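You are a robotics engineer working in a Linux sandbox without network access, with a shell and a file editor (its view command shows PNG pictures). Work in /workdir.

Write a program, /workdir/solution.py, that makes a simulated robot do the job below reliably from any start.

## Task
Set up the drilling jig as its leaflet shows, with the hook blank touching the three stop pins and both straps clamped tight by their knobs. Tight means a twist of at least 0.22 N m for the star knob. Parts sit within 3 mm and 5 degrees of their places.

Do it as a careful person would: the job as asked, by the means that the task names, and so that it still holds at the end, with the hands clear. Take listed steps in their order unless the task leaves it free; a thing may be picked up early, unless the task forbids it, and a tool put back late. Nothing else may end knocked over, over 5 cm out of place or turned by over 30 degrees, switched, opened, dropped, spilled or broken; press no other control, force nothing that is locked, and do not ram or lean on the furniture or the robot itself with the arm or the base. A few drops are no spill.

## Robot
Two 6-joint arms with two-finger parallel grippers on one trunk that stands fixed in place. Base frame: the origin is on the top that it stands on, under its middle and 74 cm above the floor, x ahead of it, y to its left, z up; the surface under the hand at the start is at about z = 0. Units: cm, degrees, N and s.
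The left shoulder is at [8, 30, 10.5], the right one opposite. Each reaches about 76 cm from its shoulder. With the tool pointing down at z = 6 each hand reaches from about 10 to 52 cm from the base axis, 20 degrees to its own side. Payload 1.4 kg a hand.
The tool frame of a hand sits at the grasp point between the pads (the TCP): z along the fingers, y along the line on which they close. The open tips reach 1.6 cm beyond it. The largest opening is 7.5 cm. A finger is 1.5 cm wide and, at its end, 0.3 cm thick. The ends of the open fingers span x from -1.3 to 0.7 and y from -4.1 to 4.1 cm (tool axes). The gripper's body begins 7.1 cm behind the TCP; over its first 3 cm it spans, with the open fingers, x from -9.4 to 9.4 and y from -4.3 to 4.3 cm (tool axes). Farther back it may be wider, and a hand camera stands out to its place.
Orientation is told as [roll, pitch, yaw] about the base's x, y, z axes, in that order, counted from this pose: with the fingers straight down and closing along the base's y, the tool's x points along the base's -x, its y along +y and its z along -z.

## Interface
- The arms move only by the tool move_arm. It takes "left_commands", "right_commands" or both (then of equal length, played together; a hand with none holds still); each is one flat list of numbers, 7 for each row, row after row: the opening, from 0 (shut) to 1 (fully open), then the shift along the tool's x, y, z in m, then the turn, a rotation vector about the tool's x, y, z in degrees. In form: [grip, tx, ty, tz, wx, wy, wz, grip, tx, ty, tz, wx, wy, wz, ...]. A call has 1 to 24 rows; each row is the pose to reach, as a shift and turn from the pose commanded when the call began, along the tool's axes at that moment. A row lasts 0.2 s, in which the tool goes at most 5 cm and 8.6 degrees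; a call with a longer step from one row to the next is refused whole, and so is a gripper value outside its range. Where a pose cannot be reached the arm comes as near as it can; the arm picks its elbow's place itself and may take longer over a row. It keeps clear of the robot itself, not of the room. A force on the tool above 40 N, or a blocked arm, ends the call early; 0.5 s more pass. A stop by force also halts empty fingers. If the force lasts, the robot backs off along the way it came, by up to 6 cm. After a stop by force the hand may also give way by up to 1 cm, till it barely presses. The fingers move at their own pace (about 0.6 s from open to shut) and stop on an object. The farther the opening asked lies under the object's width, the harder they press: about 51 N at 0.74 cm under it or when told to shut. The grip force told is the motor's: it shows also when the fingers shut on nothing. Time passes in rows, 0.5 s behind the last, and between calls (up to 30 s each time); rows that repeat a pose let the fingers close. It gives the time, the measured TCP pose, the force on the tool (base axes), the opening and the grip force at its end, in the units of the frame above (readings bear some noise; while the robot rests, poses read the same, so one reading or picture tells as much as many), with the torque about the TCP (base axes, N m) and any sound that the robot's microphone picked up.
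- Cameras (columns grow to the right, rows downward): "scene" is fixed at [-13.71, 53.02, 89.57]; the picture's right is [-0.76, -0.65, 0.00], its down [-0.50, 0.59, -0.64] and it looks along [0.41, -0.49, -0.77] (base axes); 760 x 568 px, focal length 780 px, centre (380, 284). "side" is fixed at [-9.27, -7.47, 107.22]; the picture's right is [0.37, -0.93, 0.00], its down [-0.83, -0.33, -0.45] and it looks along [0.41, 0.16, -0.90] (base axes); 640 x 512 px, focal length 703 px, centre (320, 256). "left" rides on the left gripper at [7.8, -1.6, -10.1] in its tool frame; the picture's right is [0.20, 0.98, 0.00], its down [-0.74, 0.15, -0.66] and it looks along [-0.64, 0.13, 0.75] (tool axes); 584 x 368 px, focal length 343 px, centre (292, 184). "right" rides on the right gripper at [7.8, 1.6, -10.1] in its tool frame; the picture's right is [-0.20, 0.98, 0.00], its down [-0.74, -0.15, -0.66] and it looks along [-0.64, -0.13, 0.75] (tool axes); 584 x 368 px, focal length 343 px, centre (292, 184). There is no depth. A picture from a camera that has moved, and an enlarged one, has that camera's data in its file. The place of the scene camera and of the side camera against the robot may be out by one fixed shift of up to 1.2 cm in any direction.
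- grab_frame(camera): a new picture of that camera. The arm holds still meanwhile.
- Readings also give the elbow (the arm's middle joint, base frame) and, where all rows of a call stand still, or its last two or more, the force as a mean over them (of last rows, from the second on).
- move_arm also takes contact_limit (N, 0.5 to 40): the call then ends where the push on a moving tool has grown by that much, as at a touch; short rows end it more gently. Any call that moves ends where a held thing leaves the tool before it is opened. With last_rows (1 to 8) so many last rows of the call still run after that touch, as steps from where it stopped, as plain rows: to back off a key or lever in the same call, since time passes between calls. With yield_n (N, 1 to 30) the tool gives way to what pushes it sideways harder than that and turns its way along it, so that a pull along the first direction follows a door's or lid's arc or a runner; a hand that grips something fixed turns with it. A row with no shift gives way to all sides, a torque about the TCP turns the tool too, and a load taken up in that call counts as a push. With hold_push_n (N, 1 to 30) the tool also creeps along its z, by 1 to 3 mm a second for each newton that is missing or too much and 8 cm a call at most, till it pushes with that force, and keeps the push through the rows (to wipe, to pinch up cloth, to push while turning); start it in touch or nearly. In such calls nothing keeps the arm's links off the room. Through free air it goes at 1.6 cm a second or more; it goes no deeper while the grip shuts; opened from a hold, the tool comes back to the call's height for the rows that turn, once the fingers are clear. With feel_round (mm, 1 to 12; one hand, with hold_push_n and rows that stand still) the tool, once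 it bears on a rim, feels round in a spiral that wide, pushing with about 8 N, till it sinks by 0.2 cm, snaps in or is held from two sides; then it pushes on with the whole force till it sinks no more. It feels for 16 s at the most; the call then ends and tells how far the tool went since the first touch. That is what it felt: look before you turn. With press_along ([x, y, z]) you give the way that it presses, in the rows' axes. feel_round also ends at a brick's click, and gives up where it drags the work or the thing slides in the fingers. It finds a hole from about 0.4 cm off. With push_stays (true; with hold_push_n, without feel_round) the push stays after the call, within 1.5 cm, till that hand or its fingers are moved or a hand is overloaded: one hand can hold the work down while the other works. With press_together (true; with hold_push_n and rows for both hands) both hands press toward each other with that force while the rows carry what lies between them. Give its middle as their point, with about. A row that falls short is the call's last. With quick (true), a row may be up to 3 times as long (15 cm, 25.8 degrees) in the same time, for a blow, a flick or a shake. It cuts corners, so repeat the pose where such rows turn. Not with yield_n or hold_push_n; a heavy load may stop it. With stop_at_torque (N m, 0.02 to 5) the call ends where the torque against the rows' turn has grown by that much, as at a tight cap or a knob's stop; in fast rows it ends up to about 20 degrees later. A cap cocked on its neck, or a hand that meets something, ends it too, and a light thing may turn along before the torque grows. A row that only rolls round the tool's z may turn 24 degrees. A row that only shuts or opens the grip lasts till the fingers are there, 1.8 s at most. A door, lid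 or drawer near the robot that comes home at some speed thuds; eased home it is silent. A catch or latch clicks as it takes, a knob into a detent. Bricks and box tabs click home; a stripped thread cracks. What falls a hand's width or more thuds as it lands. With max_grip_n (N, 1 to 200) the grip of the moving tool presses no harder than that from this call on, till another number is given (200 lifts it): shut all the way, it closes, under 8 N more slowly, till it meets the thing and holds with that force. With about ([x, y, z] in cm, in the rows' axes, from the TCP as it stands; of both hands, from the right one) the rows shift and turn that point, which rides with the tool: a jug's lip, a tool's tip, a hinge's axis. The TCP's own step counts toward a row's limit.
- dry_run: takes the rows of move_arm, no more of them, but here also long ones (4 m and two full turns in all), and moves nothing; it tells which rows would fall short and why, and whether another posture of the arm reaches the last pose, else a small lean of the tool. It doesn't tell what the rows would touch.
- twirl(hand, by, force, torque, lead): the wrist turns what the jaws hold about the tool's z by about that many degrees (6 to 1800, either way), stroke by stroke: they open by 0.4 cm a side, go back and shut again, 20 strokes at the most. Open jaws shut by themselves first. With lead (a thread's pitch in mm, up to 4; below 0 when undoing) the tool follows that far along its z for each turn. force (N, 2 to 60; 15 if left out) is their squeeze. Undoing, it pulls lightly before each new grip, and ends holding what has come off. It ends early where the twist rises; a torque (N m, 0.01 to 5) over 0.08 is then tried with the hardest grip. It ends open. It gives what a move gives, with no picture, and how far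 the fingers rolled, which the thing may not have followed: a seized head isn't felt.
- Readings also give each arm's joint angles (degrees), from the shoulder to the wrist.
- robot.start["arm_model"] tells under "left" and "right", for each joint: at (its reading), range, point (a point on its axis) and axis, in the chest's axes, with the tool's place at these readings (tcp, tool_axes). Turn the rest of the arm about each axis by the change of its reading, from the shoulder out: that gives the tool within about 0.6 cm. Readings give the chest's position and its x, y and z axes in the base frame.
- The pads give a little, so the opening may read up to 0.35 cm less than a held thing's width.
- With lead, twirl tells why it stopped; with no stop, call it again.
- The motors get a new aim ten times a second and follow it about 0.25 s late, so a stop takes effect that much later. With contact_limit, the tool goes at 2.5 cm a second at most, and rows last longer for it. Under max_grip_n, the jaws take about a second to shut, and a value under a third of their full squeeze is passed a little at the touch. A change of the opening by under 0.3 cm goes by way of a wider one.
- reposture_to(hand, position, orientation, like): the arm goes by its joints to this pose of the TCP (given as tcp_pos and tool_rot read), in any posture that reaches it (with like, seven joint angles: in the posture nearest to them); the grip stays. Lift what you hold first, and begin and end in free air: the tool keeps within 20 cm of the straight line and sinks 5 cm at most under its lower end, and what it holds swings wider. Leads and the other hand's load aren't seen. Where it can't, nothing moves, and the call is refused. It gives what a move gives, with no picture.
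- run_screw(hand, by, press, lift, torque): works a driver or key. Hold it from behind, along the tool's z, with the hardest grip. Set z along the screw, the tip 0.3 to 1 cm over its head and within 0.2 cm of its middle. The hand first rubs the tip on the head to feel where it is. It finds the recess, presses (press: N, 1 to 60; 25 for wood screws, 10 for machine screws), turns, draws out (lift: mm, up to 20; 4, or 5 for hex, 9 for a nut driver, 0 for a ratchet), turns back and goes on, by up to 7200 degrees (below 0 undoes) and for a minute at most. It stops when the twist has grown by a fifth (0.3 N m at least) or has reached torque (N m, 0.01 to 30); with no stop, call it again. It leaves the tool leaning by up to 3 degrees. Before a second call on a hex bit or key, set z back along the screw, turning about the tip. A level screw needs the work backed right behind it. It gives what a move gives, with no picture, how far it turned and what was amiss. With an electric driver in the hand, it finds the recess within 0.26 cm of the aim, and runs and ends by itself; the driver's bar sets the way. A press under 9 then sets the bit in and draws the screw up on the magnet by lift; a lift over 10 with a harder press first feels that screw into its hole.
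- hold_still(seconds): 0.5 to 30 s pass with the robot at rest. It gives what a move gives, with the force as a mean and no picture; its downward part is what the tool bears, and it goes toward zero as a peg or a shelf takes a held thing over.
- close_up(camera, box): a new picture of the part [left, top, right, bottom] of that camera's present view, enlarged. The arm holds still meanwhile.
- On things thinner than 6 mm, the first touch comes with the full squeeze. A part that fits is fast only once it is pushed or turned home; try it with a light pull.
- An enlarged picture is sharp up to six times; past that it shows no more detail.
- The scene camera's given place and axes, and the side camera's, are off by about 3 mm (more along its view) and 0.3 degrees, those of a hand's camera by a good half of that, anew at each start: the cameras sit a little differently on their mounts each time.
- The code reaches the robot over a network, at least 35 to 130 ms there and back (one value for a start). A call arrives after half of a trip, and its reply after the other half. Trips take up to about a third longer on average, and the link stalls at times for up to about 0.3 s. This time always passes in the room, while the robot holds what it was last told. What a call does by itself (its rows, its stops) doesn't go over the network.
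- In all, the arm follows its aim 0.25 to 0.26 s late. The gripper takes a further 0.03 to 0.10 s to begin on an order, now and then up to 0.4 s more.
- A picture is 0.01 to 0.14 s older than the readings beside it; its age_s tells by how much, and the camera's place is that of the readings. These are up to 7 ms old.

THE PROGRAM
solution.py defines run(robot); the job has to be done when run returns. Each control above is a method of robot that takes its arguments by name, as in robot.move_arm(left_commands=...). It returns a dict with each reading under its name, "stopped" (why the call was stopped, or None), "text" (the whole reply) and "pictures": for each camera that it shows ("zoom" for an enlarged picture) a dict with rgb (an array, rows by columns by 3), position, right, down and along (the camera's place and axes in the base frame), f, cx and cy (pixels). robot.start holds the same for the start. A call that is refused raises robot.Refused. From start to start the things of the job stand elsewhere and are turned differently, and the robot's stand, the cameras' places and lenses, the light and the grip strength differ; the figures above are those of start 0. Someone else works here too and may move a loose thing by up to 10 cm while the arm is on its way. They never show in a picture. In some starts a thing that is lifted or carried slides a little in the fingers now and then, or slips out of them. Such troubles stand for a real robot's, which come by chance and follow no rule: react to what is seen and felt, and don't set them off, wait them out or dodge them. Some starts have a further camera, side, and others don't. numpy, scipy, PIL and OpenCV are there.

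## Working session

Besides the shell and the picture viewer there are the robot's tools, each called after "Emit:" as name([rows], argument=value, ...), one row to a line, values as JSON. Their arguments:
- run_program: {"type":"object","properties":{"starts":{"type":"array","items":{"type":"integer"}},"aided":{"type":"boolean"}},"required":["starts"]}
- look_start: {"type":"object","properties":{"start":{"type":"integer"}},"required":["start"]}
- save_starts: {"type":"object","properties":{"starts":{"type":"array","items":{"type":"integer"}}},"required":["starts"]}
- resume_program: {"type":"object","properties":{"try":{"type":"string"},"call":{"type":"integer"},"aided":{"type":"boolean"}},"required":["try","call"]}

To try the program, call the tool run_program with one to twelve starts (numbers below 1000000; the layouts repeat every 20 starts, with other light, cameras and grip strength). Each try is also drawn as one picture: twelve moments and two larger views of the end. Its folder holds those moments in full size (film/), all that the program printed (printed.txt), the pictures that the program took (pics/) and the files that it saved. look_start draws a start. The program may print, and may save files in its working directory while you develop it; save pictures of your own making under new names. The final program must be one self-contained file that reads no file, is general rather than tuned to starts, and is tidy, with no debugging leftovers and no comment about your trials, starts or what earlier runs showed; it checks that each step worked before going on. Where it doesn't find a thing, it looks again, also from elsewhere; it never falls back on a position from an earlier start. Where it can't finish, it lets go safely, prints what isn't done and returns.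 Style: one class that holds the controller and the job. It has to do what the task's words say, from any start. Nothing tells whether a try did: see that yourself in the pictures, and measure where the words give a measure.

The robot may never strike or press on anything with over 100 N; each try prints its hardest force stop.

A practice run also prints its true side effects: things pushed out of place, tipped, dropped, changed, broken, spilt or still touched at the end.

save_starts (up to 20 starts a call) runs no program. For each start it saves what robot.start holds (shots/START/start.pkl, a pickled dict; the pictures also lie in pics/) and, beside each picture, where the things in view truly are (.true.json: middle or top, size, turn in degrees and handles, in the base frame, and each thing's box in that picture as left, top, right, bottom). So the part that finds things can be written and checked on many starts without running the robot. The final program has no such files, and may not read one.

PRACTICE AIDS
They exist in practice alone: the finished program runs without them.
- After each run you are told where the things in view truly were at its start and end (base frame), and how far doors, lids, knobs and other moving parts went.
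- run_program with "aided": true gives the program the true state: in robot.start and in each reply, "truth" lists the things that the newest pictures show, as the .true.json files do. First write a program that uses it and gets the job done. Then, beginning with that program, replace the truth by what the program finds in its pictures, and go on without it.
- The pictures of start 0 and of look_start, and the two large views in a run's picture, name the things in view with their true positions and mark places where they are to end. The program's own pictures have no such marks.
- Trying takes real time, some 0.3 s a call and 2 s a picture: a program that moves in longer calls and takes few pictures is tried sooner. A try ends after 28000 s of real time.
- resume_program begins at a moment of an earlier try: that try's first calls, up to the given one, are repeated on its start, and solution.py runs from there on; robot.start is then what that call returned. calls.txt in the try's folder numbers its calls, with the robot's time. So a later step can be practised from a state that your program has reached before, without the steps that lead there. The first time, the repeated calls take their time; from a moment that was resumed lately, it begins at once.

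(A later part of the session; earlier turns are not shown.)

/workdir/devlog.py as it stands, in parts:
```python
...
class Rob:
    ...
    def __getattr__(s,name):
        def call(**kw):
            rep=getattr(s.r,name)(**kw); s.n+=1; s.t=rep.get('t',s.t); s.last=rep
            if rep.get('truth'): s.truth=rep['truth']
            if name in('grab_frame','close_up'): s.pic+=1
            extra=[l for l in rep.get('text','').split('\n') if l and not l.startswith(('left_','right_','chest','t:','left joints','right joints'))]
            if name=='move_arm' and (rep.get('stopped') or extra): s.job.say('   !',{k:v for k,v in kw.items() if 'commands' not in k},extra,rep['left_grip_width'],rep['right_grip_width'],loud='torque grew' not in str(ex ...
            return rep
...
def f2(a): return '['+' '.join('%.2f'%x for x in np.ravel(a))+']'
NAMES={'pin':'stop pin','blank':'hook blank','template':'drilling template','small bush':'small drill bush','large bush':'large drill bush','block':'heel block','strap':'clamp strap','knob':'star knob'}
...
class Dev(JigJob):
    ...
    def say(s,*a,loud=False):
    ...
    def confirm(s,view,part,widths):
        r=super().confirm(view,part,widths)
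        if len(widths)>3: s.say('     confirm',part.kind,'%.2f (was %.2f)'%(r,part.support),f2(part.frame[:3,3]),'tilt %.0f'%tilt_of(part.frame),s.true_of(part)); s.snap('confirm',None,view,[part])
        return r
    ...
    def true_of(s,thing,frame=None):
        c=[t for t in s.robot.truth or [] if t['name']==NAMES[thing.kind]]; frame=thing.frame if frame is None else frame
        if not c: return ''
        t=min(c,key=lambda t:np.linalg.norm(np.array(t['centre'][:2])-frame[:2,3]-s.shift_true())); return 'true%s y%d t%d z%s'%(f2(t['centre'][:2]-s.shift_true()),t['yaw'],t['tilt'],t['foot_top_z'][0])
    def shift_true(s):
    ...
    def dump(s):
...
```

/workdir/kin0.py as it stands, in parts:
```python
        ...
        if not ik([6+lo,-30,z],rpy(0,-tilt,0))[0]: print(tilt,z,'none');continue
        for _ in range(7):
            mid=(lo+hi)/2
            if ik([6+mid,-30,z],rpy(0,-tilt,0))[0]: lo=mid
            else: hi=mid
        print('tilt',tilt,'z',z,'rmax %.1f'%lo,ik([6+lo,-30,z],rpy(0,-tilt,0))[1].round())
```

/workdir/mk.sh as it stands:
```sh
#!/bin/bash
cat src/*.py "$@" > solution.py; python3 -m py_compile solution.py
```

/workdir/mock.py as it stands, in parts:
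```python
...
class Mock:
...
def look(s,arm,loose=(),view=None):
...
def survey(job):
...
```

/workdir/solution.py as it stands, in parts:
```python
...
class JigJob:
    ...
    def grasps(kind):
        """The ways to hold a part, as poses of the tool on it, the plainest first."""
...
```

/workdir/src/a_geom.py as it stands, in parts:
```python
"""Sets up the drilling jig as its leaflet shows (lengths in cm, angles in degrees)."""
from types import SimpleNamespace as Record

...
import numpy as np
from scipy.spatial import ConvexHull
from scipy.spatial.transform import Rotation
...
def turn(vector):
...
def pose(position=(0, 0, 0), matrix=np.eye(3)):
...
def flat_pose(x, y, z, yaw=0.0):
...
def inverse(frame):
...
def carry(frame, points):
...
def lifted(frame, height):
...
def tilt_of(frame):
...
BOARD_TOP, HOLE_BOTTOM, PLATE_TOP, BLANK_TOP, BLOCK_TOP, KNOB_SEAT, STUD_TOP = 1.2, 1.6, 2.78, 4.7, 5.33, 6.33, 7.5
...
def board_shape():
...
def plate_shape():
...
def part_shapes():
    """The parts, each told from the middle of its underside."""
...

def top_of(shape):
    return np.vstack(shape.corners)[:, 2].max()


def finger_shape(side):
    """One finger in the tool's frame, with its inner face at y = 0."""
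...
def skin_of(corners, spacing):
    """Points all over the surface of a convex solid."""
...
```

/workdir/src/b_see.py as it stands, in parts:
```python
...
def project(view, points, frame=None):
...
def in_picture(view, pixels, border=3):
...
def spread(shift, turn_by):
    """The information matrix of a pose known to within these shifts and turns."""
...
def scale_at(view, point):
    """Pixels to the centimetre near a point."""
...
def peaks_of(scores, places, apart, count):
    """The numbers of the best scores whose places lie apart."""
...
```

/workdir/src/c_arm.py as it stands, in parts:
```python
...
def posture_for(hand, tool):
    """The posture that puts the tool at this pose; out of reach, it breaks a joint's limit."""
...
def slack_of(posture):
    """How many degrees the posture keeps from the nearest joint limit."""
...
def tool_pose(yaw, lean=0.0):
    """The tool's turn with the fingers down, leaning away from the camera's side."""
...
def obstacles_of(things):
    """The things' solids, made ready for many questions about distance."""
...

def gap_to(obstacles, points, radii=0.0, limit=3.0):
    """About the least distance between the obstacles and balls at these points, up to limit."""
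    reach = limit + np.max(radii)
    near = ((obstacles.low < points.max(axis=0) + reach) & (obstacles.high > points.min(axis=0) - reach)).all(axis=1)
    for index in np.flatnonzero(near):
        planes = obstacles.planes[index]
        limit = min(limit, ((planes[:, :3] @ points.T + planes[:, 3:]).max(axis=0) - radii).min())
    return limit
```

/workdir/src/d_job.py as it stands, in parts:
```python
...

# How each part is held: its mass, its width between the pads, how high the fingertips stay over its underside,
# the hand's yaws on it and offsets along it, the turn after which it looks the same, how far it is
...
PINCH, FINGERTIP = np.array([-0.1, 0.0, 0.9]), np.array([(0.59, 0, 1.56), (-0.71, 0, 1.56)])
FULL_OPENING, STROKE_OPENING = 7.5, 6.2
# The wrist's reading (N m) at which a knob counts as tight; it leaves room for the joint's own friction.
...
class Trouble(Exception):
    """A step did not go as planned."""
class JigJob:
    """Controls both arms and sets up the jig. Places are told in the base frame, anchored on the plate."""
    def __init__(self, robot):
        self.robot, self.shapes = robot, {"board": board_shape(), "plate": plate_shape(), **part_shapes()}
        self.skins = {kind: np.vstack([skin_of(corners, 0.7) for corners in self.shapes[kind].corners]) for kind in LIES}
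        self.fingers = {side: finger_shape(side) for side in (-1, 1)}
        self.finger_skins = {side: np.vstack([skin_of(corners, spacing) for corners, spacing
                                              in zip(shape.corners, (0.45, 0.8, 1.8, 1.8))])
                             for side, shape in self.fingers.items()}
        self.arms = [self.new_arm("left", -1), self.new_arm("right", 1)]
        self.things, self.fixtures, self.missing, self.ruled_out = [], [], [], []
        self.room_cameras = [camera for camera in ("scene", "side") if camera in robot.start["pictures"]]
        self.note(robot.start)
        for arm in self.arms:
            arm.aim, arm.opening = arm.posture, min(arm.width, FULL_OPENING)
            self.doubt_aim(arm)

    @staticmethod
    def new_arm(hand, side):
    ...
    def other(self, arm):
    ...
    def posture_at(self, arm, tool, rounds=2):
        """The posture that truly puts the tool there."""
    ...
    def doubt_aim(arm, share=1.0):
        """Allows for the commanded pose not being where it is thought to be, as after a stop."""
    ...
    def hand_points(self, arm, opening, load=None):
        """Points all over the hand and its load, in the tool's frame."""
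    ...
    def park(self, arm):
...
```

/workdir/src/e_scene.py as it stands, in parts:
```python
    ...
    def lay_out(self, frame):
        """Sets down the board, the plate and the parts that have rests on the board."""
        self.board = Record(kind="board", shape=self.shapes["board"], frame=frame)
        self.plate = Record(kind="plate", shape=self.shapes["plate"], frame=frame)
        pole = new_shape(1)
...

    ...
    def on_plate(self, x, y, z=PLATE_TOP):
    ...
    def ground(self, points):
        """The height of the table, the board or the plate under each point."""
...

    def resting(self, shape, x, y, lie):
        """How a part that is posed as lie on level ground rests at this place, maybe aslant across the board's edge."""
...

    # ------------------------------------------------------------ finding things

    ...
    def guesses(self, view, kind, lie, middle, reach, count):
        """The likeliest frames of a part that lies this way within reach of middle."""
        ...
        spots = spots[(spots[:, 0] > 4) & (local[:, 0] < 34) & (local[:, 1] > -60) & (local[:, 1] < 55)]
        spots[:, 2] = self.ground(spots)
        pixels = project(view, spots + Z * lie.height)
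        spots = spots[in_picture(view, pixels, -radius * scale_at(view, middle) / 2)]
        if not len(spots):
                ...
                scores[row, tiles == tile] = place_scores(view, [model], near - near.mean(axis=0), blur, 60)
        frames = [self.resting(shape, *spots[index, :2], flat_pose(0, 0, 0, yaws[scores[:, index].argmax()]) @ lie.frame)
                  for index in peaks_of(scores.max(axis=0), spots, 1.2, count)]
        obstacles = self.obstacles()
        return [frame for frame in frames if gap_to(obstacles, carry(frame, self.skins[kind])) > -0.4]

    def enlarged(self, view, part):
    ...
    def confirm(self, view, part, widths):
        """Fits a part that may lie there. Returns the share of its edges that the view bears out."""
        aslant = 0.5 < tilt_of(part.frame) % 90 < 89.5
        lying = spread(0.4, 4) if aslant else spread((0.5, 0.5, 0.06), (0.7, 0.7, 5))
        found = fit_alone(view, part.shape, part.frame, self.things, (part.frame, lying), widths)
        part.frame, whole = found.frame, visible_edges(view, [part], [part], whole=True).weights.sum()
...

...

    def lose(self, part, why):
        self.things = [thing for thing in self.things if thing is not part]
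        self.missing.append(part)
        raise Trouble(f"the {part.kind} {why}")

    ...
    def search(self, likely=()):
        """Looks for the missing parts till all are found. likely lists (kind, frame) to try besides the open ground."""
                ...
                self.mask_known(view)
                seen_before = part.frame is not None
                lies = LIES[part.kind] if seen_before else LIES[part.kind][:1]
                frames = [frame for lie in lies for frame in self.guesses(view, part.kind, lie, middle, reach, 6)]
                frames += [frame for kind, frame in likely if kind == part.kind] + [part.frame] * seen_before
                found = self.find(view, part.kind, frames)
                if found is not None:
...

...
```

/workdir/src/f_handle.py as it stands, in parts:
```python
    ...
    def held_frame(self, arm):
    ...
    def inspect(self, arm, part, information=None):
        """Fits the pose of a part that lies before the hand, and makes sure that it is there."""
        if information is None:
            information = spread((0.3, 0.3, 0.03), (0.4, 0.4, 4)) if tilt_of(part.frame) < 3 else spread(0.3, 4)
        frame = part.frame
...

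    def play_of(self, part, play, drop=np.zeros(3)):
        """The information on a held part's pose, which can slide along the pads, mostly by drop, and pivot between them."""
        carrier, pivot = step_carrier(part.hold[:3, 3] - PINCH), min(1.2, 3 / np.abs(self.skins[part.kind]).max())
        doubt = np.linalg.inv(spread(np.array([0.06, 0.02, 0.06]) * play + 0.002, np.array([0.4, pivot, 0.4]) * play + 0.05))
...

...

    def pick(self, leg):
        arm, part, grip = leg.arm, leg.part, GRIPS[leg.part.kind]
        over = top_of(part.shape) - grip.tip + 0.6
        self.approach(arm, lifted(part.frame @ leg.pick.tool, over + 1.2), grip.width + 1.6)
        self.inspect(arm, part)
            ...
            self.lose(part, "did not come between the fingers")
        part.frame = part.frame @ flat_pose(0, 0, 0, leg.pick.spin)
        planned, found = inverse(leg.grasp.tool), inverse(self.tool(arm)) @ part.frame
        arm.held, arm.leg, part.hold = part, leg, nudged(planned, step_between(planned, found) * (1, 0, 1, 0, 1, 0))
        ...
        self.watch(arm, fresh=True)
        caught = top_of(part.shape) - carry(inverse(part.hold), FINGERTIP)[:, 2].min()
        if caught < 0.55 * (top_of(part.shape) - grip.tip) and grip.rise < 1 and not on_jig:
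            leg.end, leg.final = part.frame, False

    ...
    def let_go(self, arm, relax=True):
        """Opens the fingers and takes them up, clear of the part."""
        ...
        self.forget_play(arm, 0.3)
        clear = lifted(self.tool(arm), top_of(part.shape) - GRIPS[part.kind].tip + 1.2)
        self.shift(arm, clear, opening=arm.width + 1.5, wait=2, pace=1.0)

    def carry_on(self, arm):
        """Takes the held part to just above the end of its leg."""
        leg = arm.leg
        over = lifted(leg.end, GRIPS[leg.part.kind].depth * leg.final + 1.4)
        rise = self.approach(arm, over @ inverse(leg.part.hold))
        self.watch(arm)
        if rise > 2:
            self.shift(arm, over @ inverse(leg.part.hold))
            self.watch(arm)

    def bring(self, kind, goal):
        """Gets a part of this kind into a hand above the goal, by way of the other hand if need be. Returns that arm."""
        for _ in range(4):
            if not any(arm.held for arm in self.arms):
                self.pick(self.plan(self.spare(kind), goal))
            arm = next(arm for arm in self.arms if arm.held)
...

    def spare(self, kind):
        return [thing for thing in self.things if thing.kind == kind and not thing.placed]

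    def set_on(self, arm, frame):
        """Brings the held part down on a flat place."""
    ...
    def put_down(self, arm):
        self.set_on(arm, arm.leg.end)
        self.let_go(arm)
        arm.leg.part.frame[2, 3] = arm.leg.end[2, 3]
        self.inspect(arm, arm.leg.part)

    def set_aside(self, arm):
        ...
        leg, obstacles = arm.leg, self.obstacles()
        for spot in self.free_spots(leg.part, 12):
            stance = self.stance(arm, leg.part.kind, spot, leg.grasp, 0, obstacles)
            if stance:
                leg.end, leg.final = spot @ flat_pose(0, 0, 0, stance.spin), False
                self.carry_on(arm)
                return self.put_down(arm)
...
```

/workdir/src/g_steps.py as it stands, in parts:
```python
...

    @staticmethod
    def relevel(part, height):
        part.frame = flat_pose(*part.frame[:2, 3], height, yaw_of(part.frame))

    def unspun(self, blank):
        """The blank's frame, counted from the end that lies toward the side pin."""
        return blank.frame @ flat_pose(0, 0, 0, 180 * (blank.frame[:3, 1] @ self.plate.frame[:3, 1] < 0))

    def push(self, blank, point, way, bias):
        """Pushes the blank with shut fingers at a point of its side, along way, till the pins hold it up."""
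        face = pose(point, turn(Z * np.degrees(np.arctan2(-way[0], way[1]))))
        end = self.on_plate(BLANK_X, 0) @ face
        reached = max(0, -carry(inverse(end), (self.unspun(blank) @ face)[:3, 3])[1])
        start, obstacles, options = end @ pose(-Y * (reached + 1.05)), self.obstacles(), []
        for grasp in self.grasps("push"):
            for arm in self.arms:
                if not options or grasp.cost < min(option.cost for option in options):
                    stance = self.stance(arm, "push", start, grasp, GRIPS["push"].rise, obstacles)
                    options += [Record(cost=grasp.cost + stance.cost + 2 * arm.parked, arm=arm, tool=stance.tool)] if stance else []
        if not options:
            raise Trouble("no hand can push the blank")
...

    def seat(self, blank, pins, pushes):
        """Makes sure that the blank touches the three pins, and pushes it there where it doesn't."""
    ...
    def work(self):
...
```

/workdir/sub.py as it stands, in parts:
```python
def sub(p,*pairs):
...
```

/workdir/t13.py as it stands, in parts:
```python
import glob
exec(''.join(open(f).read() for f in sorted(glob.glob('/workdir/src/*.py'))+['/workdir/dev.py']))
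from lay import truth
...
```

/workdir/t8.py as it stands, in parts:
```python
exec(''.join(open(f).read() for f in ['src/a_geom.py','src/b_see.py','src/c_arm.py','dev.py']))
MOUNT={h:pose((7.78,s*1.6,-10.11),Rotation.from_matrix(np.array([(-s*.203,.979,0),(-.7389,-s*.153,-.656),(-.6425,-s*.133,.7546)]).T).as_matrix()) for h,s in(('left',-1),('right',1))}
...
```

```bash
cd /workdir && cp -r src old/src_011 && cat mock.py | head -120; cat sub.py; ls; ls runs 2>/dev/null | tail -3
```

```text
# kinematic mock without pictures or contact: catches crashes and refused rows
import sys,pickle,os
from lay import truth
src=open('solution.py').read(); exec(src)
KINDS={'hook blank':('blank',90),'small drill bush':('small bush',0),'large drill bush':('large bush',0),'heel block':('block',90)}
class Mock:
    class Refused(Exception): pass
    def __init__(s,k):
        s.start=pickle.load(open(f'/workdir/shots/{k}/start.pkl','rb')); s.start['truth']=truth(k); s.t=0; s.rng=np.random.default_rng(k); s.closed={}; s.tq=0; s.turns={}
        s.cmd={h:pose(s.start[h+'_tcp_pos'],Rotation.from_euler('xyz',s.start[h+'_tool_rot'],degrees=True).as_matrix()@FINGERS_DOWN) for h in ARM_FOOT}
        s.q={h:posture_for(h,s.cmd[h]) for h in ARM_FOOT}; s.w={h:7.5 for h in ARM_FOOT}
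    def reply(s):
        r=dict(stopped=None,text='',t=s.t)
        for h in ARM_FOOT:
            T=linkage(h,s.q[h]).tool
            r.update({h+'_tcp_pos':T[:3,3],h+'_tool_rot':Rotation.from_matrix(T[:3,:3]@FINGERS_DOWN).as_euler('xyz',degrees=True),h+'_grip_width':s.w[h],h+'_wrist_force':[0,0,0],h+'_wrist_torque':[0,0,s.tq]})
        return r
    def move_arm(s,quick=False,**k):
        h=[h for h in ARM_FOOT if h+'_commands' in k][0]; rows=np.reshape(k[h+'_commands'],(-1,7)); assert len(rows)<=24; last=np.eye(4); C=s.cmd[h]; n=s.rng.normal(size=6)*[.05,.05,.05,.1,.1,.1]
        for r in rows:
            D=pose(r[1:4]*100,turn(r[4:])); d=step_between(last,D); last=D; m=3 if quick else 1
            assert np.linalg.norm(d[:3])<5*m and np.linalg.norm(d[3:])<8.6*m and 0<=r[0]<=1,(d,quick)
            s.cmd[h]=C@D; a=posture_for(h,nudged(s.cmd[h],n)); f=friction_of(a)*1.1; s.q[h]=np.clip(s.q[h],a-f,a+f)
        w=r[0]*7.5; s.tq=0
        if w==0:
            near=[t for t in Dev.JOB.things[2:] if np.linalg.norm(t.frame[:2,3]-s.cmd[h][:2,3])<4 and s.cmd[h][2,3]-t.frame[2,3]<5]
            if s.closed.get(h): w=s.w[h]
            if near and k.get('max_grip_n'):
                t=min(near,key=lambda t:np.linalg.norm(t.frame[:3,3]+Z*GRIPS[t.kind].tip-s.cmd[h][:3,3])); w=s.w[h] if s.closed.get(h) else GRIPS[t.kind].width-.1
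                if t.kind=='knob' and quick and t.placed: t.frame=lifted(t.frame,-min(.2,t.frame[2,3]-KNOB_SEAT)); s.tq=.7*(t.frame[2,3]<KNOB_SEAT+.01)
        s.closed[h]=r[0]==0; s.w[h]=w; s.t+=len(rows)*.2+.5
        return s.reply()
def look(s,arm,loose=(),view=None):
    s.robot.pic+=1; arm.doubt=arm.doubt*.3+np.diag(ERROR_SIZES**2)*.01
    for t in s.things: t.support,t.shown=0.9,50
    for t,_ in loose:
        if t.kind=='blank' and s.ground(t.frame[:3,3])>2: t.frame=s.on_plate(BLANK_X+.2*(s.robot.pic%3==0),-.2*(s.robot.pic%3==0))
    return Record(tool=s.tool(arm),sure=True,frame=np.eye(4),f=1,centre=0,result=Record(total=1,amount=np.ones(1),cost=0))
def survey(job):
    T=job.robot.truth; b=[t for t in T if 'template' in t['name']][0]['centre']; job.lay_out(flat_pose(b[0]-9.75,b[1]-26.5,0))
    for t in T:
        if t['name'] in KINDS:
            k,y=KINDS[t['name']]; job.things.append(job.new_part(k,job.resting(job.shapes[k],*t['centre'][:2],flat_pose(0,0,0,t['yaw']+y))))
    job.choose_rests()
    for a in job.arms: job.look(a)
JigJob.look=look; JigJob.survey=survey; JigJob.watch=lambda s,a,fresh=False:(s.look(a),False)[1]
os.chdir('tmp')
for k in sys.argv[1:]:
    t0=time.process_time(); run(Mock(int(k))); _print(k,'cpu %.0f'%(time.process_time()-t0),'\n'.join(x[:600] for x in Dev.JOB.BRIEF[:-1][-5:]),' '.join(x.split('/')[0] for x in Dev.JOB.SUM if 'gap' not in x),flush=True)
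def sub(p,*pairs):
    p='/workdir/'+p; s=open(p).read()
    for a,b in pairs:
        assert s.count(a)==1,(p,a,s.count(a)); s=s.replace(a,b)
    open(p,'w').write(s)
__pycache__
base.py
bundle.py
dev.py
devlog.py
devtruth.py
exp1.py
exp2.py
exp3.py
exp4.py
kin0.py
lay.py
mk.sh
mock.py
mont.py
old
ov.py
ovz.py
pics
runs
shots
solution.py
src
start0
sub.py
t1.py
t10.py
t11.py
t12.py
t13.py
t14.py
t15.py
t16.py
t2.py
t3.py
t4.py
t5.py
t6.py
t7.py
t8.py
t9.py
tmp
011_start19
011_start8
011_start9
```

```bash
cd /workdir && cat > tmp/edit1.py <<'EOF'
import sys; sys.path.insert(0,'/workdir')
from sub import sub
s=open('/workdir/src/d_job.py').read()
a=s.index("# How each part is held"); b=s.index("FULL_OPENING, STROKE_OPENING")
new='''SHAPES = {"board": board_shape(), "plate": plate_shape(), **part_shapes()}
PINCH, FINGERTIP = np.array([-0.1, 0.0, 0.9]), np.array([(0.59, 0, 1.56), (-0.71, 0, 1.56)])
# How each part is held: its mass, its width between the pads, how high the fingertips stay over its underside,
# the hand's yaws on it and offsets along it, the turn after which it looks the same, how far it is
# lifted straight, and how deep it goes into (or over) what takes it. A push is planned like a grasp.
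GRIPS = {kind: Record(mass=mass, width=width, tip=tip, yaws=yaws, offsets=offsets, period=period, rise=rise, depth=depth)
         for kind, mass, width, tip, yaws, offsets, period, rise, depth in [
             ("pin", 0.03, 1.0, 2.55, [0], [0], 15, 1.7, 1.15),
             ("blank", 0.11, 5.5, 0.45, [90], [0, 0.8, -1], 180, 0.3, 3.0),
             ("template", 0.1, 5.8, 0.04, [90, -90], [0, 1.5, -1.5], 360, 0.5, 1.42),
             ("small bush", 0.03, 1.76, 0.8, [0], [0], 15, 0.3, 0.58),
             ("large bush", 0.05, 2.26, 0.8, [0], [0], 15, 0.3, 0.58),
             ("block", 0.5, 5.08, 0.8, [0], [0, 1], 180, 0.3, 0.73),
             ("strap", 0.2, 2.2, 0.1, [0], [0, 1.2, 2.4], 180, 0.5, 2.2),
             ("knob", 0.02, 3.8, 0.25, [0], [0], 60, 1.8, 0.4),
             ("push", 0.0, -1.4, 0.5, [0], [0], 180, 2.0, 0.0)]}
# How the round parts can topple: the height of the part's waist, how far above it the fingers take it, and for
# each way to lie its tilt, the turn after which it looks the same and the tilt to let it go at for righting.
TOPPLED = {"pin": (2.25, 1.5, [(90, 180, 1)]),
           "small bush": (1.25, 0.15, [(90, 360, 9), (180, 30, 108)]),
           "large bush": (1.25, 0.15, [(90, 360, 12), (180, 30, 108)]),
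           "knob": (1.85, 0.0, [(57, 360, 10), (90, 360, 15), (180, 60, 100)])}


def tipped(kind, tilt):
    """The pose of a round part that is tipped by tilt and touches level ground, with its waist over the origin."""
    frame = pose(matrix=turn(Y * tilt)) @ pose(-Z * TOPPLED[kind][0])
    return lifted(frame, -carry(frame, np.vstack(SHAPES[kind].corners + [SHAPES[kind].points]))[:, 2].min())


def tip_depth(lean):
    """How far the fingertips of a leaning hand reach under the point where they pinch."""
    return 0.66 * (np.cos(np.radians(lean)) + abs(np.sin(np.radians(lean))))


def lies_of(kind):
    """The ways a part can lie on level ground, upright first, each with the tool's poses on it, the plainest first."""
    grip, (waist, above, ways) = GRIPS[kind], TOPPLED.get(kind, (0, 0, []))
    lies = [Record(tilt=0, frame=np.eye(4), period=grip.period, grasps=[])]
    for lean, yaw, offset in product((0, 7, 13, 19, 25, 30, -10), grip.yaws, grip.offsets):
        tool = flat_pose(0, 0, grip.tip + tip_depth(lean), yaw) @ pose(-offset * X) @ tool_pose(0, lean) @ pose(-PINCH)
        lies[0].grasps.append(Record(tool=tool, lean=lean, cost=(lean / 11) ** 2 + abs(offset) * 0.4))
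    for tilt, period, release in ways:
        lie = Record(tilt=tilt, frame=tipped(kind, tilt), period=period, release=tipped(kind, release), grasps=[])
        x, y, z = carry(lie.frame, Z * (waist + above))
        for lean, yaw in product((0, 12, 22, 30, 36, 40, -12, -22, -29, -33, -36), (0, 180)):
            tool = pose((x, y, max(z, 0.2 + tip_depth(lean)))) @ tool_pose(yaw, lean) @ pose(-PINCH)
            lie.grasps.append(Record(tool=inverse(lie.frame) @ tool, lean=lean, cost=(lean / 30) ** 2))
        lies.append(lie)
    for lie in lies:
        lie.grasps.sort(key=lambda grasp: grasp.cost)
    return lies


def alike(frame, lie):
    """The frames in which a part that lies so looks as it does in this one."""
    return [frame @ inverse(lie.frame) @ flat_pose(0, 0, 0, spin) @ lie.frame for spin in range(0, 360, lie.period)]


def lie_of(part):
    return min(LIES[part.kind], key=lambda lie: abs(tilt_of(part.frame) - lie.tilt))


def is_aslant(part):
    return abs(tilt_of(part.frame) - lie_of(part).tilt) > 2.5


LIES = {kind: lies_of(kind) for kind in GRIPS}
SKINS = {kind: np.vstack([skin_of(corners, 0.7) for corners in SHAPES[kind].corners]) for kind in GRIPS if kind in SHAPES}
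'''
s=s[:a]+new+s[b:]
open('/workdir/src/d_job.py','w').write(s)
sub('src/a_geom.py',("from types import","from itertools import product\nfrom types import"),
 ("from scipy.spatial import ConvexHull","from scipy.optimize import linprog\nfrom scipy.spatial import ConvexHull"))
sub('src/d_job.py',
 ('''        self.robot, self.shapes = robot, {"board": board_shape(), "plate": plate_shape(), **part_shapes()}
        self.skins = {kind: np.vstack([skin_of(corners, 0.7) for corners in self.shapes[kind].corners]) for kind in LIES}
''','''        self.robot = robot
'''))
import re,glob
for p in glob.glob('/workdir/src/*.py')+['/workdir/mock.py']:
    s=open(p).read(); s=s.replace('self.shapes[','SHAPES[').replace('self.skins[','SKINS[').replace('job.shapes[','SHAPES['); open(p,'w').write(s)
sub('src/c_arm.py',('''def gap_to(''','''def heights_of(obstacles, points):
    """How high the obstacles reach at each point's place on the table."""
    places, heights = np.atleast_2d(points)[:, :2], np.zeros(len(np.atleast_2d(points)))
    for planes, low, high in zip(obstacles.planes, obstacles.low, obstacles.high):
        index, upward = np.flatnonzero(((places > low[:2]) & (places < high[:2])).all(axis=1)), planes[planes[:, 2] > 0.3]
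        tops = (-(places[index] @ upward[:, :2].T + upward[:, 3]) / upward[:, 2]).min(axis=1)
        inside = (np.c_[places[index], tops - 0.01] @ planes[:, :3].T + planes[:, 3]).max(axis=1) < 0
        heights[index] = np.maximum(heights[index], tops * inside)
    return heights


def gap_to('''))
EOF
python3 tmp/edit1.py
cat > src/e_plan.py <<'EOF'

    # ------------------------------------------------------------ choosing hand and grasp

    def stance(self, arm, kind, frames, grasp, rise, obstacles, rolls=(0,)):
        """The best way for the arm to hold a part at one of the frames with this grasp, or None.

        It names that frame and the tool's pose told from it.
        """
        options, found = [], []
        for frame, roll in product(frames, rolls):
            tool = grasp.tool @ pose(PINCH + Z * -abs(roll) / 25, turn(X * roll)) @ pose(-PINCH)
            if slack_of(posture_for(arm.hand, frame @ tool)) > -15:
                high, low = (self.posture_at(arm, lifted(frame @ tool, height), 1) for height in (rise + 0.5, 0.3))
                slack = min(slack_of(low), slack_of(high))
                if slack > 1.5:
                    cost = max(0, 6 - slack) * 0.4 + (low[5] / 80) ** 2 + abs(low[4]) / 30 + abs(roll) / 3
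                    options.append(Record(cost=cost, tool=tool, frame=frame, posture=low))
        points = self.hand_points(arm, GRIPS[kind].width + 1.4)
        for option in sorted(options, key=lambda option: option.cost):
            if found and option.cost > min(other.cost for other in found):
                break
            gap = self.gap(arm, option.posture, points, obstacles)
            if gap > 0.12:
                option.cost += max(0, 0.7 - gap) * 4
                found.append(option)
        return min(found, key=lambda option: option.cost, default=None)

    @staticmethod
    def stroke_tool(seat, spin):
        """The upright tool's pose round a knob whose stud rises from seat."""
        return seat @ flat_pose(0, 0, 0, spin) @ LIES["knob"][0].grasps[0].tool

    def stroke_stance(self, arm, seat, obstacles):
        """The longest clockwise stroke of the arm about a stud, from spin to last, or None."""
        points, best, run = self.hand_points(arm, STROKE_OPENING), [], []
        for spin in range(240, -241, -10):
            posture = self.posture_at(arm, self.stroke_tool(seat, spin), 1)
            free = abs(posture[5]) < 112 and slack_of(posture) > -1 and self.gap(arm, posture, points, obstacles) > 0.25
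            run = run + [spin] if free else []
            best = max(best, run, key=len)
        if len(best) > 6:
            return Record(spin=best[0], last=best[-1], frame=seat @ flat_pose(0, 0, 0, best[0]), cost=12 - len(best) / 2)

    def best_leg(self, part, start, ends, final, known):
        """The cheapest single carry of the part from start to one of the ends, or None. known keeps stances found."""
        grip, lie, best = GRIPS[part.kind], lie_of(part), None
        threaded, rolls = final and part.kind == "knob", (0, 7, -7, 14, -14) if part.kind == "block" else (0,)
        for (number, grasp), arm in product(enumerate(lie.grasps), self.arms):
            if best and grasp.cost > best.cost or threaded and grasp.lean:
                break
            keys = [(arm.hand, number, frame.tobytes(), role) for frame, role in ((start, "pick"), (ends[0], "put"))]
            if keys[0] not in known.stances:
                known.stances[keys[0]] = self.stance(arm, part.kind, alike(start, lie), grasp, grip.rise, known.obstacles, rolls)
            if known.stances[keys[0]] and keys[1] not in known.stances:
                known.stances[keys[1]] = (self.stroke_stance(arm, ends[0], known.obstacles) if threaded else
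                                          self.stance(arm, part.kind, ends, grasp, grip.depth * final, known.obstacles))
            pick, put = (known.stances.get(key) for key in keys)
            if pick and put and (best is None or grasp.cost + pick.cost + put.cost < best.cost):
                best = Record(part=part, lie=lie, arm=arm, grasp=grasp, pick=pick, put=put, end=put.frame, final=final,
                              cost=grasp.cost + pick.cost + put.cost)
        return best

    def free_spots(self, part, lying, period, count=5):
        """Frames between the arms, clear of all else, at which a part that is posed as lying can be put down."""
        obstacles, spots, places = self.obstacles(part), [], []
        body = carry(lying, SKINS[part.kind]) * (1, 1, 0) + Z * 0.6
        for x, y in sorted(product(range(10, 40, 2), range(-14, 15, 2)), key=lambda xy: np.hypot(xy[0] - 14, abs(xy[1]) + 20)):
            if len(places) < count and all(np.hypot(x - a, y - b) > 3.9 for a, b in places):
                for yaw in range(0, period, 30 if tilt_of(lying) else 45 + 15 * (period < 90)):
                    frame = flat_pose(x, y, self.ground((x, y, 0)), yaw)
                    wide = np.vstack([carry(frame, body) + shift * 2.0 for shift in (X, -X, Y, -Y)])
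                    if np.ptp(self.ground(wide)) == 0 and frame[2, 3] < 2 and gap_to(obstacles, wide) > 0.5:
                        spots.append(frame @ lying)
                        places += [(x, y)] * ((x, y) not in places)
        return spots

    def plan(self, parts, goal):
        """The next carry of one of the parts: to the goal, one that rights it, or to a spot from where a hand can do so."""
        best, least, tasks = None, np.inf, []
        for part in parts:
            lie, known = lie_of(part), Record(obstacles=self.obstacles(part), stances={})
            ends = self.free_spots(part, lie.release, 360, 7) if lie.tilt else alike(goal, lie)
            leg = ends and self.best_leg(part, part.frame, ends, not lie.tilt, known)
            tasks += [(part, lie, ends, known)] * bool(ends)
            if leg and leg.cost < least:
                best, least = leg, leg.cost
        for part, lie, ends, known in tasks:
            for spot in self.free_spots(part, lie.frame, lie.period) if least > 7 + 4 * bool(lie.tilt) else []:
                second = self.best_leg(part, spot, ends, not lie.tilt, known)
                first = second and second.cost + 5 < least and self.best_leg(part, part.frame, alike(spot, lie), False, known)
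                if first and first.cost + second.cost + 5 < least:
                    best, least = first, first.cost + second.cost + 5
        if best is None:
            raise Trouble(f"no hand can take the {parts[0].kind} to its place")
        return best
EOF
cat > tmp/edit2.py <<'EOF'
import sys; sys.path.insert(0,'/workdir')
from sub import sub
s=open('/workdir/src/e_scene.py').read()
a=s.index("    def resting("); b=s.index("    # ------------------------------------------------------------ finding things")
s=s[:a]+'''    @staticmethod
    def resting(kind, frame, middle, obstacles):
        """How a part that is posed as frame comes to rest on the obstacles, maybe aslant, with its middle over that place."""
        for _ in range(2):
            points = carry(frame, SKINS[kind])
            levers, lacks = points[:, :2] - middle[:2], heights_of(obstacles, points) - points[:, 2]
            slope = 0.4 * (np.abs(levers).max() > 3)
            *slopes, rise = linprog((0, 0, 1), -np.c_[levers, np.ones(len(levers))], -lacks,
                                    bounds=[(-slope, slope)] * 2 + [(None, None)]).x
            frame = pose(middle + Z * rise, turn(np.degrees(np.arctan([slopes[1], -slopes[0], 0])))) @ pose(-middle) @ frame
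            middle = middle + Z * rise
        return frame

'''+s[b:]
open('/workdir/src/e_scene.py','w').write(s)
sub('src/e_scene.py',
("        spots[:, 2] = self.ground(spots)\n        pixels = project(view, spots + Z * lie.height)\n",
 "        obstacles = obstacles_of(self.things)\n        spots[:, 2] = heights_of(obstacles, spots)\n        pixels = project(view, spots + Z * carry(lie.frame, SKINS[kind])[:, 2].max())\n"),
("        spots = spots[in_picture(view, pixels, -radius * scale_at(view, middle) / 2)]","        spots = spots[in_picture(view, pixels, -radius * scale_at(view, middle) / 2) & (spots[:, 2] < 6.5)]"),
('''        frames = [self.resting(shape, *spots[index, :2], flat_pose(0, 0, 0, yaws[scores[:, index].argmax()]) @ lie.frame)
                  for index in peaks_of(scores.max(axis=0), spots, 1.2, count)]
        obstacles = self.obstacles()
        return [frame for frame in frames if gap_to(obstacles, carry(frame, SKINS[kind])) > -0.4]
''','''        return [self.resting(kind, flat_pose(*spots[index], yaws[scores[:, index].argmax()]) @ lie.frame, spots[index], obstacles)
                for index in peaks_of(scores.max(axis=0), spots, 1.2, count)]
'''),
('''        aslant = 0.5 < tilt_of(part.frame) % 90 < 89.5
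        lying = spread(0.4, 4) if aslant else spread((0.5, 0.5, 0.06), (0.7, 0.7, 5))
''','''        lying = spread(0.4, 4) if is_aslant(part) else spread((0.5, 0.5, 0.06), (0.7, 0.7, 5))
'''),
('''                seen_before = part.frame is not None
                lies = LIES[part.kind] if seen_before else LIES[part.kind][:1]
                frames = [frame for lie in lies for frame in self.guesses(view, part.kind, lie, middle, reach, 6)]
                frames += [frame for kind, frame in likely if kind == part.kind] + [part.frame] * seen_before
''','''                frames = [frame for lie in LIES[part.kind] for frame in self.guesses(view, part.kind, lie, middle, reach, 6)]
                frames += [frame for kind, frame in likely if kind == part.kind] + [part.frame] * (part.frame is not None)
'''),
('''    def lose(self, part, why):
        self.things = [thing for thing in self.things if thing is not part]
        self.missing.append(part)
        raise''','''    def forget(self, part):
        self.things = [thing for thing in self.things if thing is not part]
        self.missing.append(part)

    def lose(self, part, why):
        self.forget(part)
        raise'''))
sub('src/f_handle.py',
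("spread((0.3, 0.3, 0.03), (0.4, 0.4, 4)) if tilt_of(part.frame) < 3 else spread(0.3, 4)","spread(0.3, 4) if is_aslant(part) else spread((0.3, 0.3, 0.03), (0.4, 0.4, 4))"),
('''    def pick(self, leg):
        arm, part, grip = leg.arm, leg.part, GRIPS[leg.part.kind]
        over = top_of(part.shape) - grip.tip + 0.6
''','''    @staticmethod
    def overlap(kind, frame, tool):
        """How far a part at frame reaches above the fingertips of a tool that is told from that frame."""
        return carry(frame, SKINS[kind])[:, 2].max() - carry(frame @ tool, FINGERTIP)[:, 2].min()

    def pick(self, leg):
        arm, part, grip = leg.arm, leg.part, GRIPS[leg.part.kind]
        part.frame, over = leg.pick.frame, self.overlap(part.kind, leg.lie.frame, leg.grasp.tool) + 0.6
'''),
("        part.frame = part.frame @ flat_pose(0, 0, 0, leg.pick.spin)\n",""),
('''        caught = top_of(part.shape) - carry(inverse(part.hold), FINGERTIP)[:, 2].min()
        if caught < 0.55 * (top_of(part.shape) - grip.tip) and grip.rise < 1 and not on_jig:
''','''        if self.overlap(part.kind, leg.lie.frame, inverse(part.hold)) < 0.55 * (over - 0.6) and grip.rise < 1 and not on_jig:
'''),
("lifted(self.tool(arm), top_of(part.shape) - GRIPS[part.kind].tip + 1.2)","lifted(self.tool(arm), self.overlap(part.kind, part.frame, inverse(part.hold)) + 1.2)"),
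('''        for _ in range(4):
            if not any(arm.held for arm in self.arms):
                self.pick(''','''        for _ in range(7):
            if not any(arm.held for arm in self.arms):
                self.search()
                self.pick('''),
('''        return [thing for thing in self.things if thing.kind == kind and not thing.placed]
''','''        """The parts of this kind that are still to be placed; one that has fallen on the jig goes first."""
        parts = [thing for thing in self.things if thing.kind == kind and not thing.placed]
        return [part for part in parts if self.ground(part.frame[:3, 3]) == PLATE_TOP] or parts
'''),
('''        self.set_on(arm, arm.leg.end)
        self.let_go(arm)
        arm.leg.part.frame[2, 3] = arm.leg.end[2, 3]
        self.inspect(arm, arm.leg.part)
''','''        leg = arm.leg
        self.set_on(arm, leg.end)
        self.let_go(arm)
        leg.part.frame[2, 3] = leg.end[2, 3]
        if leg.lie.tilt:
            self.forget(leg.part)
        else:
            self.inspect(arm, leg.part)
'''),
('''        for spot in self.free_spots(leg.part, 12):
            stance = self.stance(arm, leg.part.kind, spot, leg.grasp, 0, obstacles)
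            if stance:
                leg.end, leg.final = spot @ flat_pose(0, 0, 0, stance.spin), False
''','''        for spot in self.free_spots(leg.part, leg.lie.frame, leg.lie.period, 12):
            stance = self.stance(arm, leg.part.kind, alike(spot, leg.lie), leg.grasp, 0, obstacles)
            if stance:
                leg.end, leg.final = stance.frame, False
'''))
sub('src/g_steps.py',
('''        for grasp in self.grasps("push"):
            for arm in self.arms:
                if not options or grasp.cost < min(option.cost for option in options):
                    stance = self.stance(arm, "push", start, grasp, GRIPS["push"].rise, obstacles)
                    options += [Record(cost=grasp.cost + stance.cost + 2 * arm.parked, arm=arm, tool=stance.tool)] if stance else []
''','''        for grasp, arm in product(LIES["push"][0].grasps, self.arms):
            if not options or grasp.cost < min(option.cost for option in options):
                stance = self.stance(arm, "push", alike(start, LIES["push"][0]), grasp, GRIPS["push"].rise, obstacles)
                if stance:
                    options.append(Record(cost=grasp.cost + stance.cost + 2 * arm.parked, arm=arm,
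                                          tool=inverse(start) @ stance.frame @ stance.tool))
'''))
sub('src/a_geom.py',('''def top_of(shape):
    return np.vstack(shape.corners)[:, 2].max()


''',''))
sub('mock.py',("job.resting(SHAPES[k],*t['centre'][:2],flat_pose(0,0,0,t['yaw']+y))","job.resting(k,flat_pose(*t['centre'][:2],0,t['yaw']+y),np.r_[t['centre'][:2],0],obstacles_of(job.things))"))
EOF
python3 tmp/edit2.py; ./mk.sh devlog.py; grep -n "top_of" src/*.py; time python3 mock.py 0 5 18
```

```text
266|98|631s >> The jig is set up.
0 cpu 28  pin:l0 pin:l0 pin:l0 bla:l0 push push tem:l0 push push sma:r7 lar:l0 blo:r0 blo:r0l0 str:r0 str:r19 push push kno:r0 screw:True kno:r0l0 screw:True screw:True
260|98|616s >> The jig is set up.
5 cpu 18  pin:l0 pin:l0 pin:l0 bla:l0 push push tem:l0 push push sma:l0 lar:r0 blo:r0 blo:r0l0 str:r0 str:r19 push push kno:r0 screw:True kno:r0l0 screw:True screw:True
168|72|385s >> Not done: straps over the studs; knobs tight.
18 cpu 14 166|72|378s >> Cannot go on: the blank does not touch all three pins. pin:l7 pin:l0 pin:l0 bla:l7 push push tem:l0 push push sma:r0 lar:r0 blo:r0 blo:r7 str:r0 str:r7 push push push push
real	1m2.908s
user	1m1.614s
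sys	0m0.270s
```

```bash
cd /workdir && cat > t17.py <<'EOF'
import sys
args=sys.argv[1:]; sys.argv=sys.argv[:1]
exec(open('mock.py').read())
rng=np.random.default_rng(int(args[0]))
for kind in args[2:]:
  for n in range(int(args[1])):
    job=Dev(Mock(int(rng.integers(20)))); job.SUM=[]; job.route=''; survey(job)
    for _ in range(5):
        for a in job.arms: job.look(a)
    part=job.spare(kind)[0]; job.things=[t for t in job.things if t is not part]; lie=LIES[kind][rng.integers(1,len(LIES[kind]))]
    while True:
        p=np.r_[rng.uniform(15,42),rng.uniform(-42,42),0]; obs=obstacles_of(job.things); p[2]=heights_of(obs,p)[0]
        part.frame=flat_pose(*p,rng.uniform(0,360))@lie.frame
        if np.ptp(heights_of(obs,carry(part.frame,SKINS[kind])[:,None].repeat(4,1).reshape(-1,3)+np.tile([X,-X,Y,-Y],(len(SKINS[kind]),1))*1.3))<.01: break
    job.things.append(part); out=[]; t0=time.process_time()
    for _ in range(5):
        lie=lie_of(part)
        if not lie.tilt: break
        try: leg=JigJob.plan(job,[part],job.on_plate(0,0))
        except Trouble as t: out.append('FAIL'); break
        tool=leg.end@leg.put.tool
        out.append('%d>%.0f %s lean%d>%.0f cost%.1f at%s'%(lie.tilt,tilt_of(leg.end),leg.arm.hand[0],leg.grasp.lean,180-tilt_of(tool),leg.cost,np.round(leg.end[:2,3]).astype(int)))
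        new=min(LIES[kind],key=lambda l:abs(l.tilt-tilt_of(leg.end))); ax=leg.end[:3,0] if tilt_of(leg.end)<30 else leg.end[:3,2]
        w=carry(leg.end,Z*TOPPLED[kind][0])
        part.frame=flat_pose(*w[:2],job.ground(w),np.degrees(np.arctan2(ax[1],ax[0])))@new.frame
    print=_print; print(kind,np.round(p,0),' | '.join(out),'%.0fs'%(time.process_time()-t0),flush=True)
EOF
(python3 t17.py 1 8 pin knob > tmp/o1.txt 2>&1 &  python3 t17.py 2 6 "small bush" "large bush" > tmp/o2.txt 2>&1; wait); cat tmp/o1.txt tmp/o2.txt
```

```text
pin [ 41. -30.   1.] 90>90 r lean0>0 cost1.7 at[14 -6] | 90>1 l lean40>49 cost6.0 at[10  4] 4s
pin [ 36. -17.   3.] 90>1 l lean40>49 cost6.7 at[10  4] 1s
pin [41.  1.  3.] 90>1 r lean40>49 cost5.6 at[10 -4] 1s
pin [ 40. -39.   0.] 90>1 r lean40>49 cost6.5 at[10  0] 1s
pin [17. 12.  0.] 90>1 r lean40>49 cost7.2 at[10 -4] 1s
pin [29.  1.  3.] 90>1 l lean40>49 cost6.8 at[10  4] 1s
pin [37. 15.  3.] 90>90 r lean36>36 cost5.8 at[ 9 -2] | 90>1 r lean-36>53 cost5.6 at[18  4] 4s
pin [17. 30.  0.] 90>90 l lean-12>12 cost2.1 at[15  2] | 90>1 l lean40>49 cost6.1 at[10  4] 5s
knob [27.  7.  3.] 180>100 l lean-33>47 cost3.5 at[14 -6] | 90>15 r lean36>39 cost3.6 at[10 -4] 3s
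knob [ 18. -25.   0.] 180>100 l lean40>40 cost8.9 at[12 -4] | 90>90 l lean-29>29 cost3.8 at[14  2] | 90>15 l lean36>39 cost3.4 at[10  4] 8s
knob [ 29. -36.   0.] 57>10 r lean22>25 cost0.8 at[14 -8] 0s
knob [ 35. -12.   1.] FAIL 7s
knob [25.  0.  3.] 90>90 r lean0>0 cost0.6 at[10 -9] | 90>15 r lean-29>46 cost3.3 at[10 -8] 6s
knob [ 15. -17.   0.] 90>90 r lean0>0 cost0.5 at[12 -5] | 90>15 r lean-29>46 cost2.2 at[14  4] 9s
knob [16. -4.  0.] 57>10 r lean12>35 cost5.0 at[14 -8] 1s
knob [17. 39.  0.] 90>90 l lean-22>22 cost2.4 at[15  2] | 90>15 l lean36>39 cost3.3 at[10  4] 8s
small bush [31. 19.  1.] 90>90 l lean0>0 cost4.4 at[ 9 -5] | 90>9 r lean-36>45 cost4.1 at[14  4] 12s
small bush [28. 16.  3.] 90>9 l lean-33>48 cost6.3 at[14 -8] 1s
small bush [38. 12.  3.] 90>9 l lean40>41 cost7.5 at[10  4] 0s
small bush [39. 10.  3.] 180>108 l lean36>36 cost4.4 at[11  3] | 90>90 r lean0>0 cost3.4 at[14  5] | 90>9 r lean40>41 cost7.1 at[10 -4] 13s
small bush [31. 22.  1.] 90>90 l lean12>12 cost2.6 at[13  3] | 90>9 l lean-36>45 cost6.1 at[12 -4] 8s
small bush [ 18. -40.   0.] 90>90 r lean0>0 cost2.5 at[ 9 -5] | 90>9 r lean-33>48 cost6.3 at[14  4] 7s
large bush [27. -1.  3.] 90>12 l lean-33>45 cost3.8 at[14 -8] 2s
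large bush [32.  1.  3.] 180>108 l lean-29>43 cost3.5 at[12 -7] | 90>12 r lean40>38 cost5.0 at[ 12 -12] 3s
large bush [23. 36.  0.] 90>12 l lean-33>45 cost3.6 at[14 -8] 1s
large bush [ 23. -41.   0.] 90>90 r lean40>40 cost5.0 at[14  3] | 90>12 l lean40>38 cost6.4 at[10  8] 6s
large bush [17. 40.  0.] 90>12 l lean-33>45 cost3.8 at[14 -8] 1s
large bush [16. -9.  0.] 90>90 l lean0>0 cost0.1 at[14 -5] | 90>12 l lean40>38 cost5.3 at[10  4] 8s
```

```bash
cd /workdir && cat > dropper.py <<'EOF'
class Drop(Dev):
    KINDS=('pin','small bush','large bush','knob'); armed=False; todo=False
    def install(s,kind,goal):
        s.todo=kind in s.KINDS; return super().install(kind,goal)
    def carry_on(s,arm):
        s.armed=s.todo; s.todo=False; s.park(s.other(arm)); return super().carry_on(arm)
    def seat(s,*a): pass
    def screw(s,*a): return True
    def send(s,arm,aims,opening=None,**o):
        if s.armed and arm.held:
            s.armed=False; rng=np.random.default_rng(int(abs(arm.posture[0])*1e4)); k=int(rng.integers(2,max(3,len(aims)-1))); part=arm.held
            super().send(arm,aims[:k]); at=s.held_frame(arm)[:3,3]; super().send(arm,aims[k:k+2],arm.width+1.2)
            s.robot.hold_still(seconds=2); s.robot.grab_frame(camera='scene'); c=[t for t in s.robot.truth or [] if t['name']==NAMES[part.kind]]
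            s.say('DROP',part.kind,'from',f2(at),'now',*['%s t%d z%s'%(f2(t['centre'][:2]-s.shift_true()),t['tilt'],t['foot_top_z']) for t in c if np.linalg.norm(t['centre'][:2]-s.shift_true()-at[:2])<25],loud=True)
            return super().send(arm,[arm.aim],0)
        return super().send(arm,aims,opening,**o)
    def put_down(s,arm):
        l=arm.leg; r=super().put_down(arm)
        if l.lie.tilt: s.say('  released',l.part.kind,'%d>%.0f'%(l.lie.tilt,tilt_of(l.end)),'lean',l.grasp.lean,'at',f2(l.part.frame[:3,3]),'tilt %.0f'%tilt_of(l.part.frame),loud=True)
    def find(s,view,kind,frames):
        p=super().find(view,kind,frames)
        if p is not None and s.robot.t>40: s.say('  found',view.camera,kind,f2(p[:3,3]),'tilt %.0f'%tilt_of(p),s.true_of(Record(kind=kind,frame=p)),loud=True)
        return p
def run(robot):
    j=Drop(robot); j.SUM=[]; j.route=''
    try: j.work()
    except Exception: j.say(traceback.format_exc(),loud=True); j.say('CRASH',loud=True)
    j.dump()
EOF
python3 - <<'EOF'
from sub import sub
sub('devlog.py',("'t:','left joints'","'t:','head pan','left joints'"))
sub('src/d_job.py',('''                self.doubt_aim(arm)
                self.lose(part, "has slipped out of the fingers")''','''                self.doubt_aim(arm)
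                self.send(arm, [arm.aim], 1.5)
                self.lose(part, "has slipped out of the fingers")'''))
EOF
./mk.sh devlog.py dropper.py
```

```text
(no output)
```

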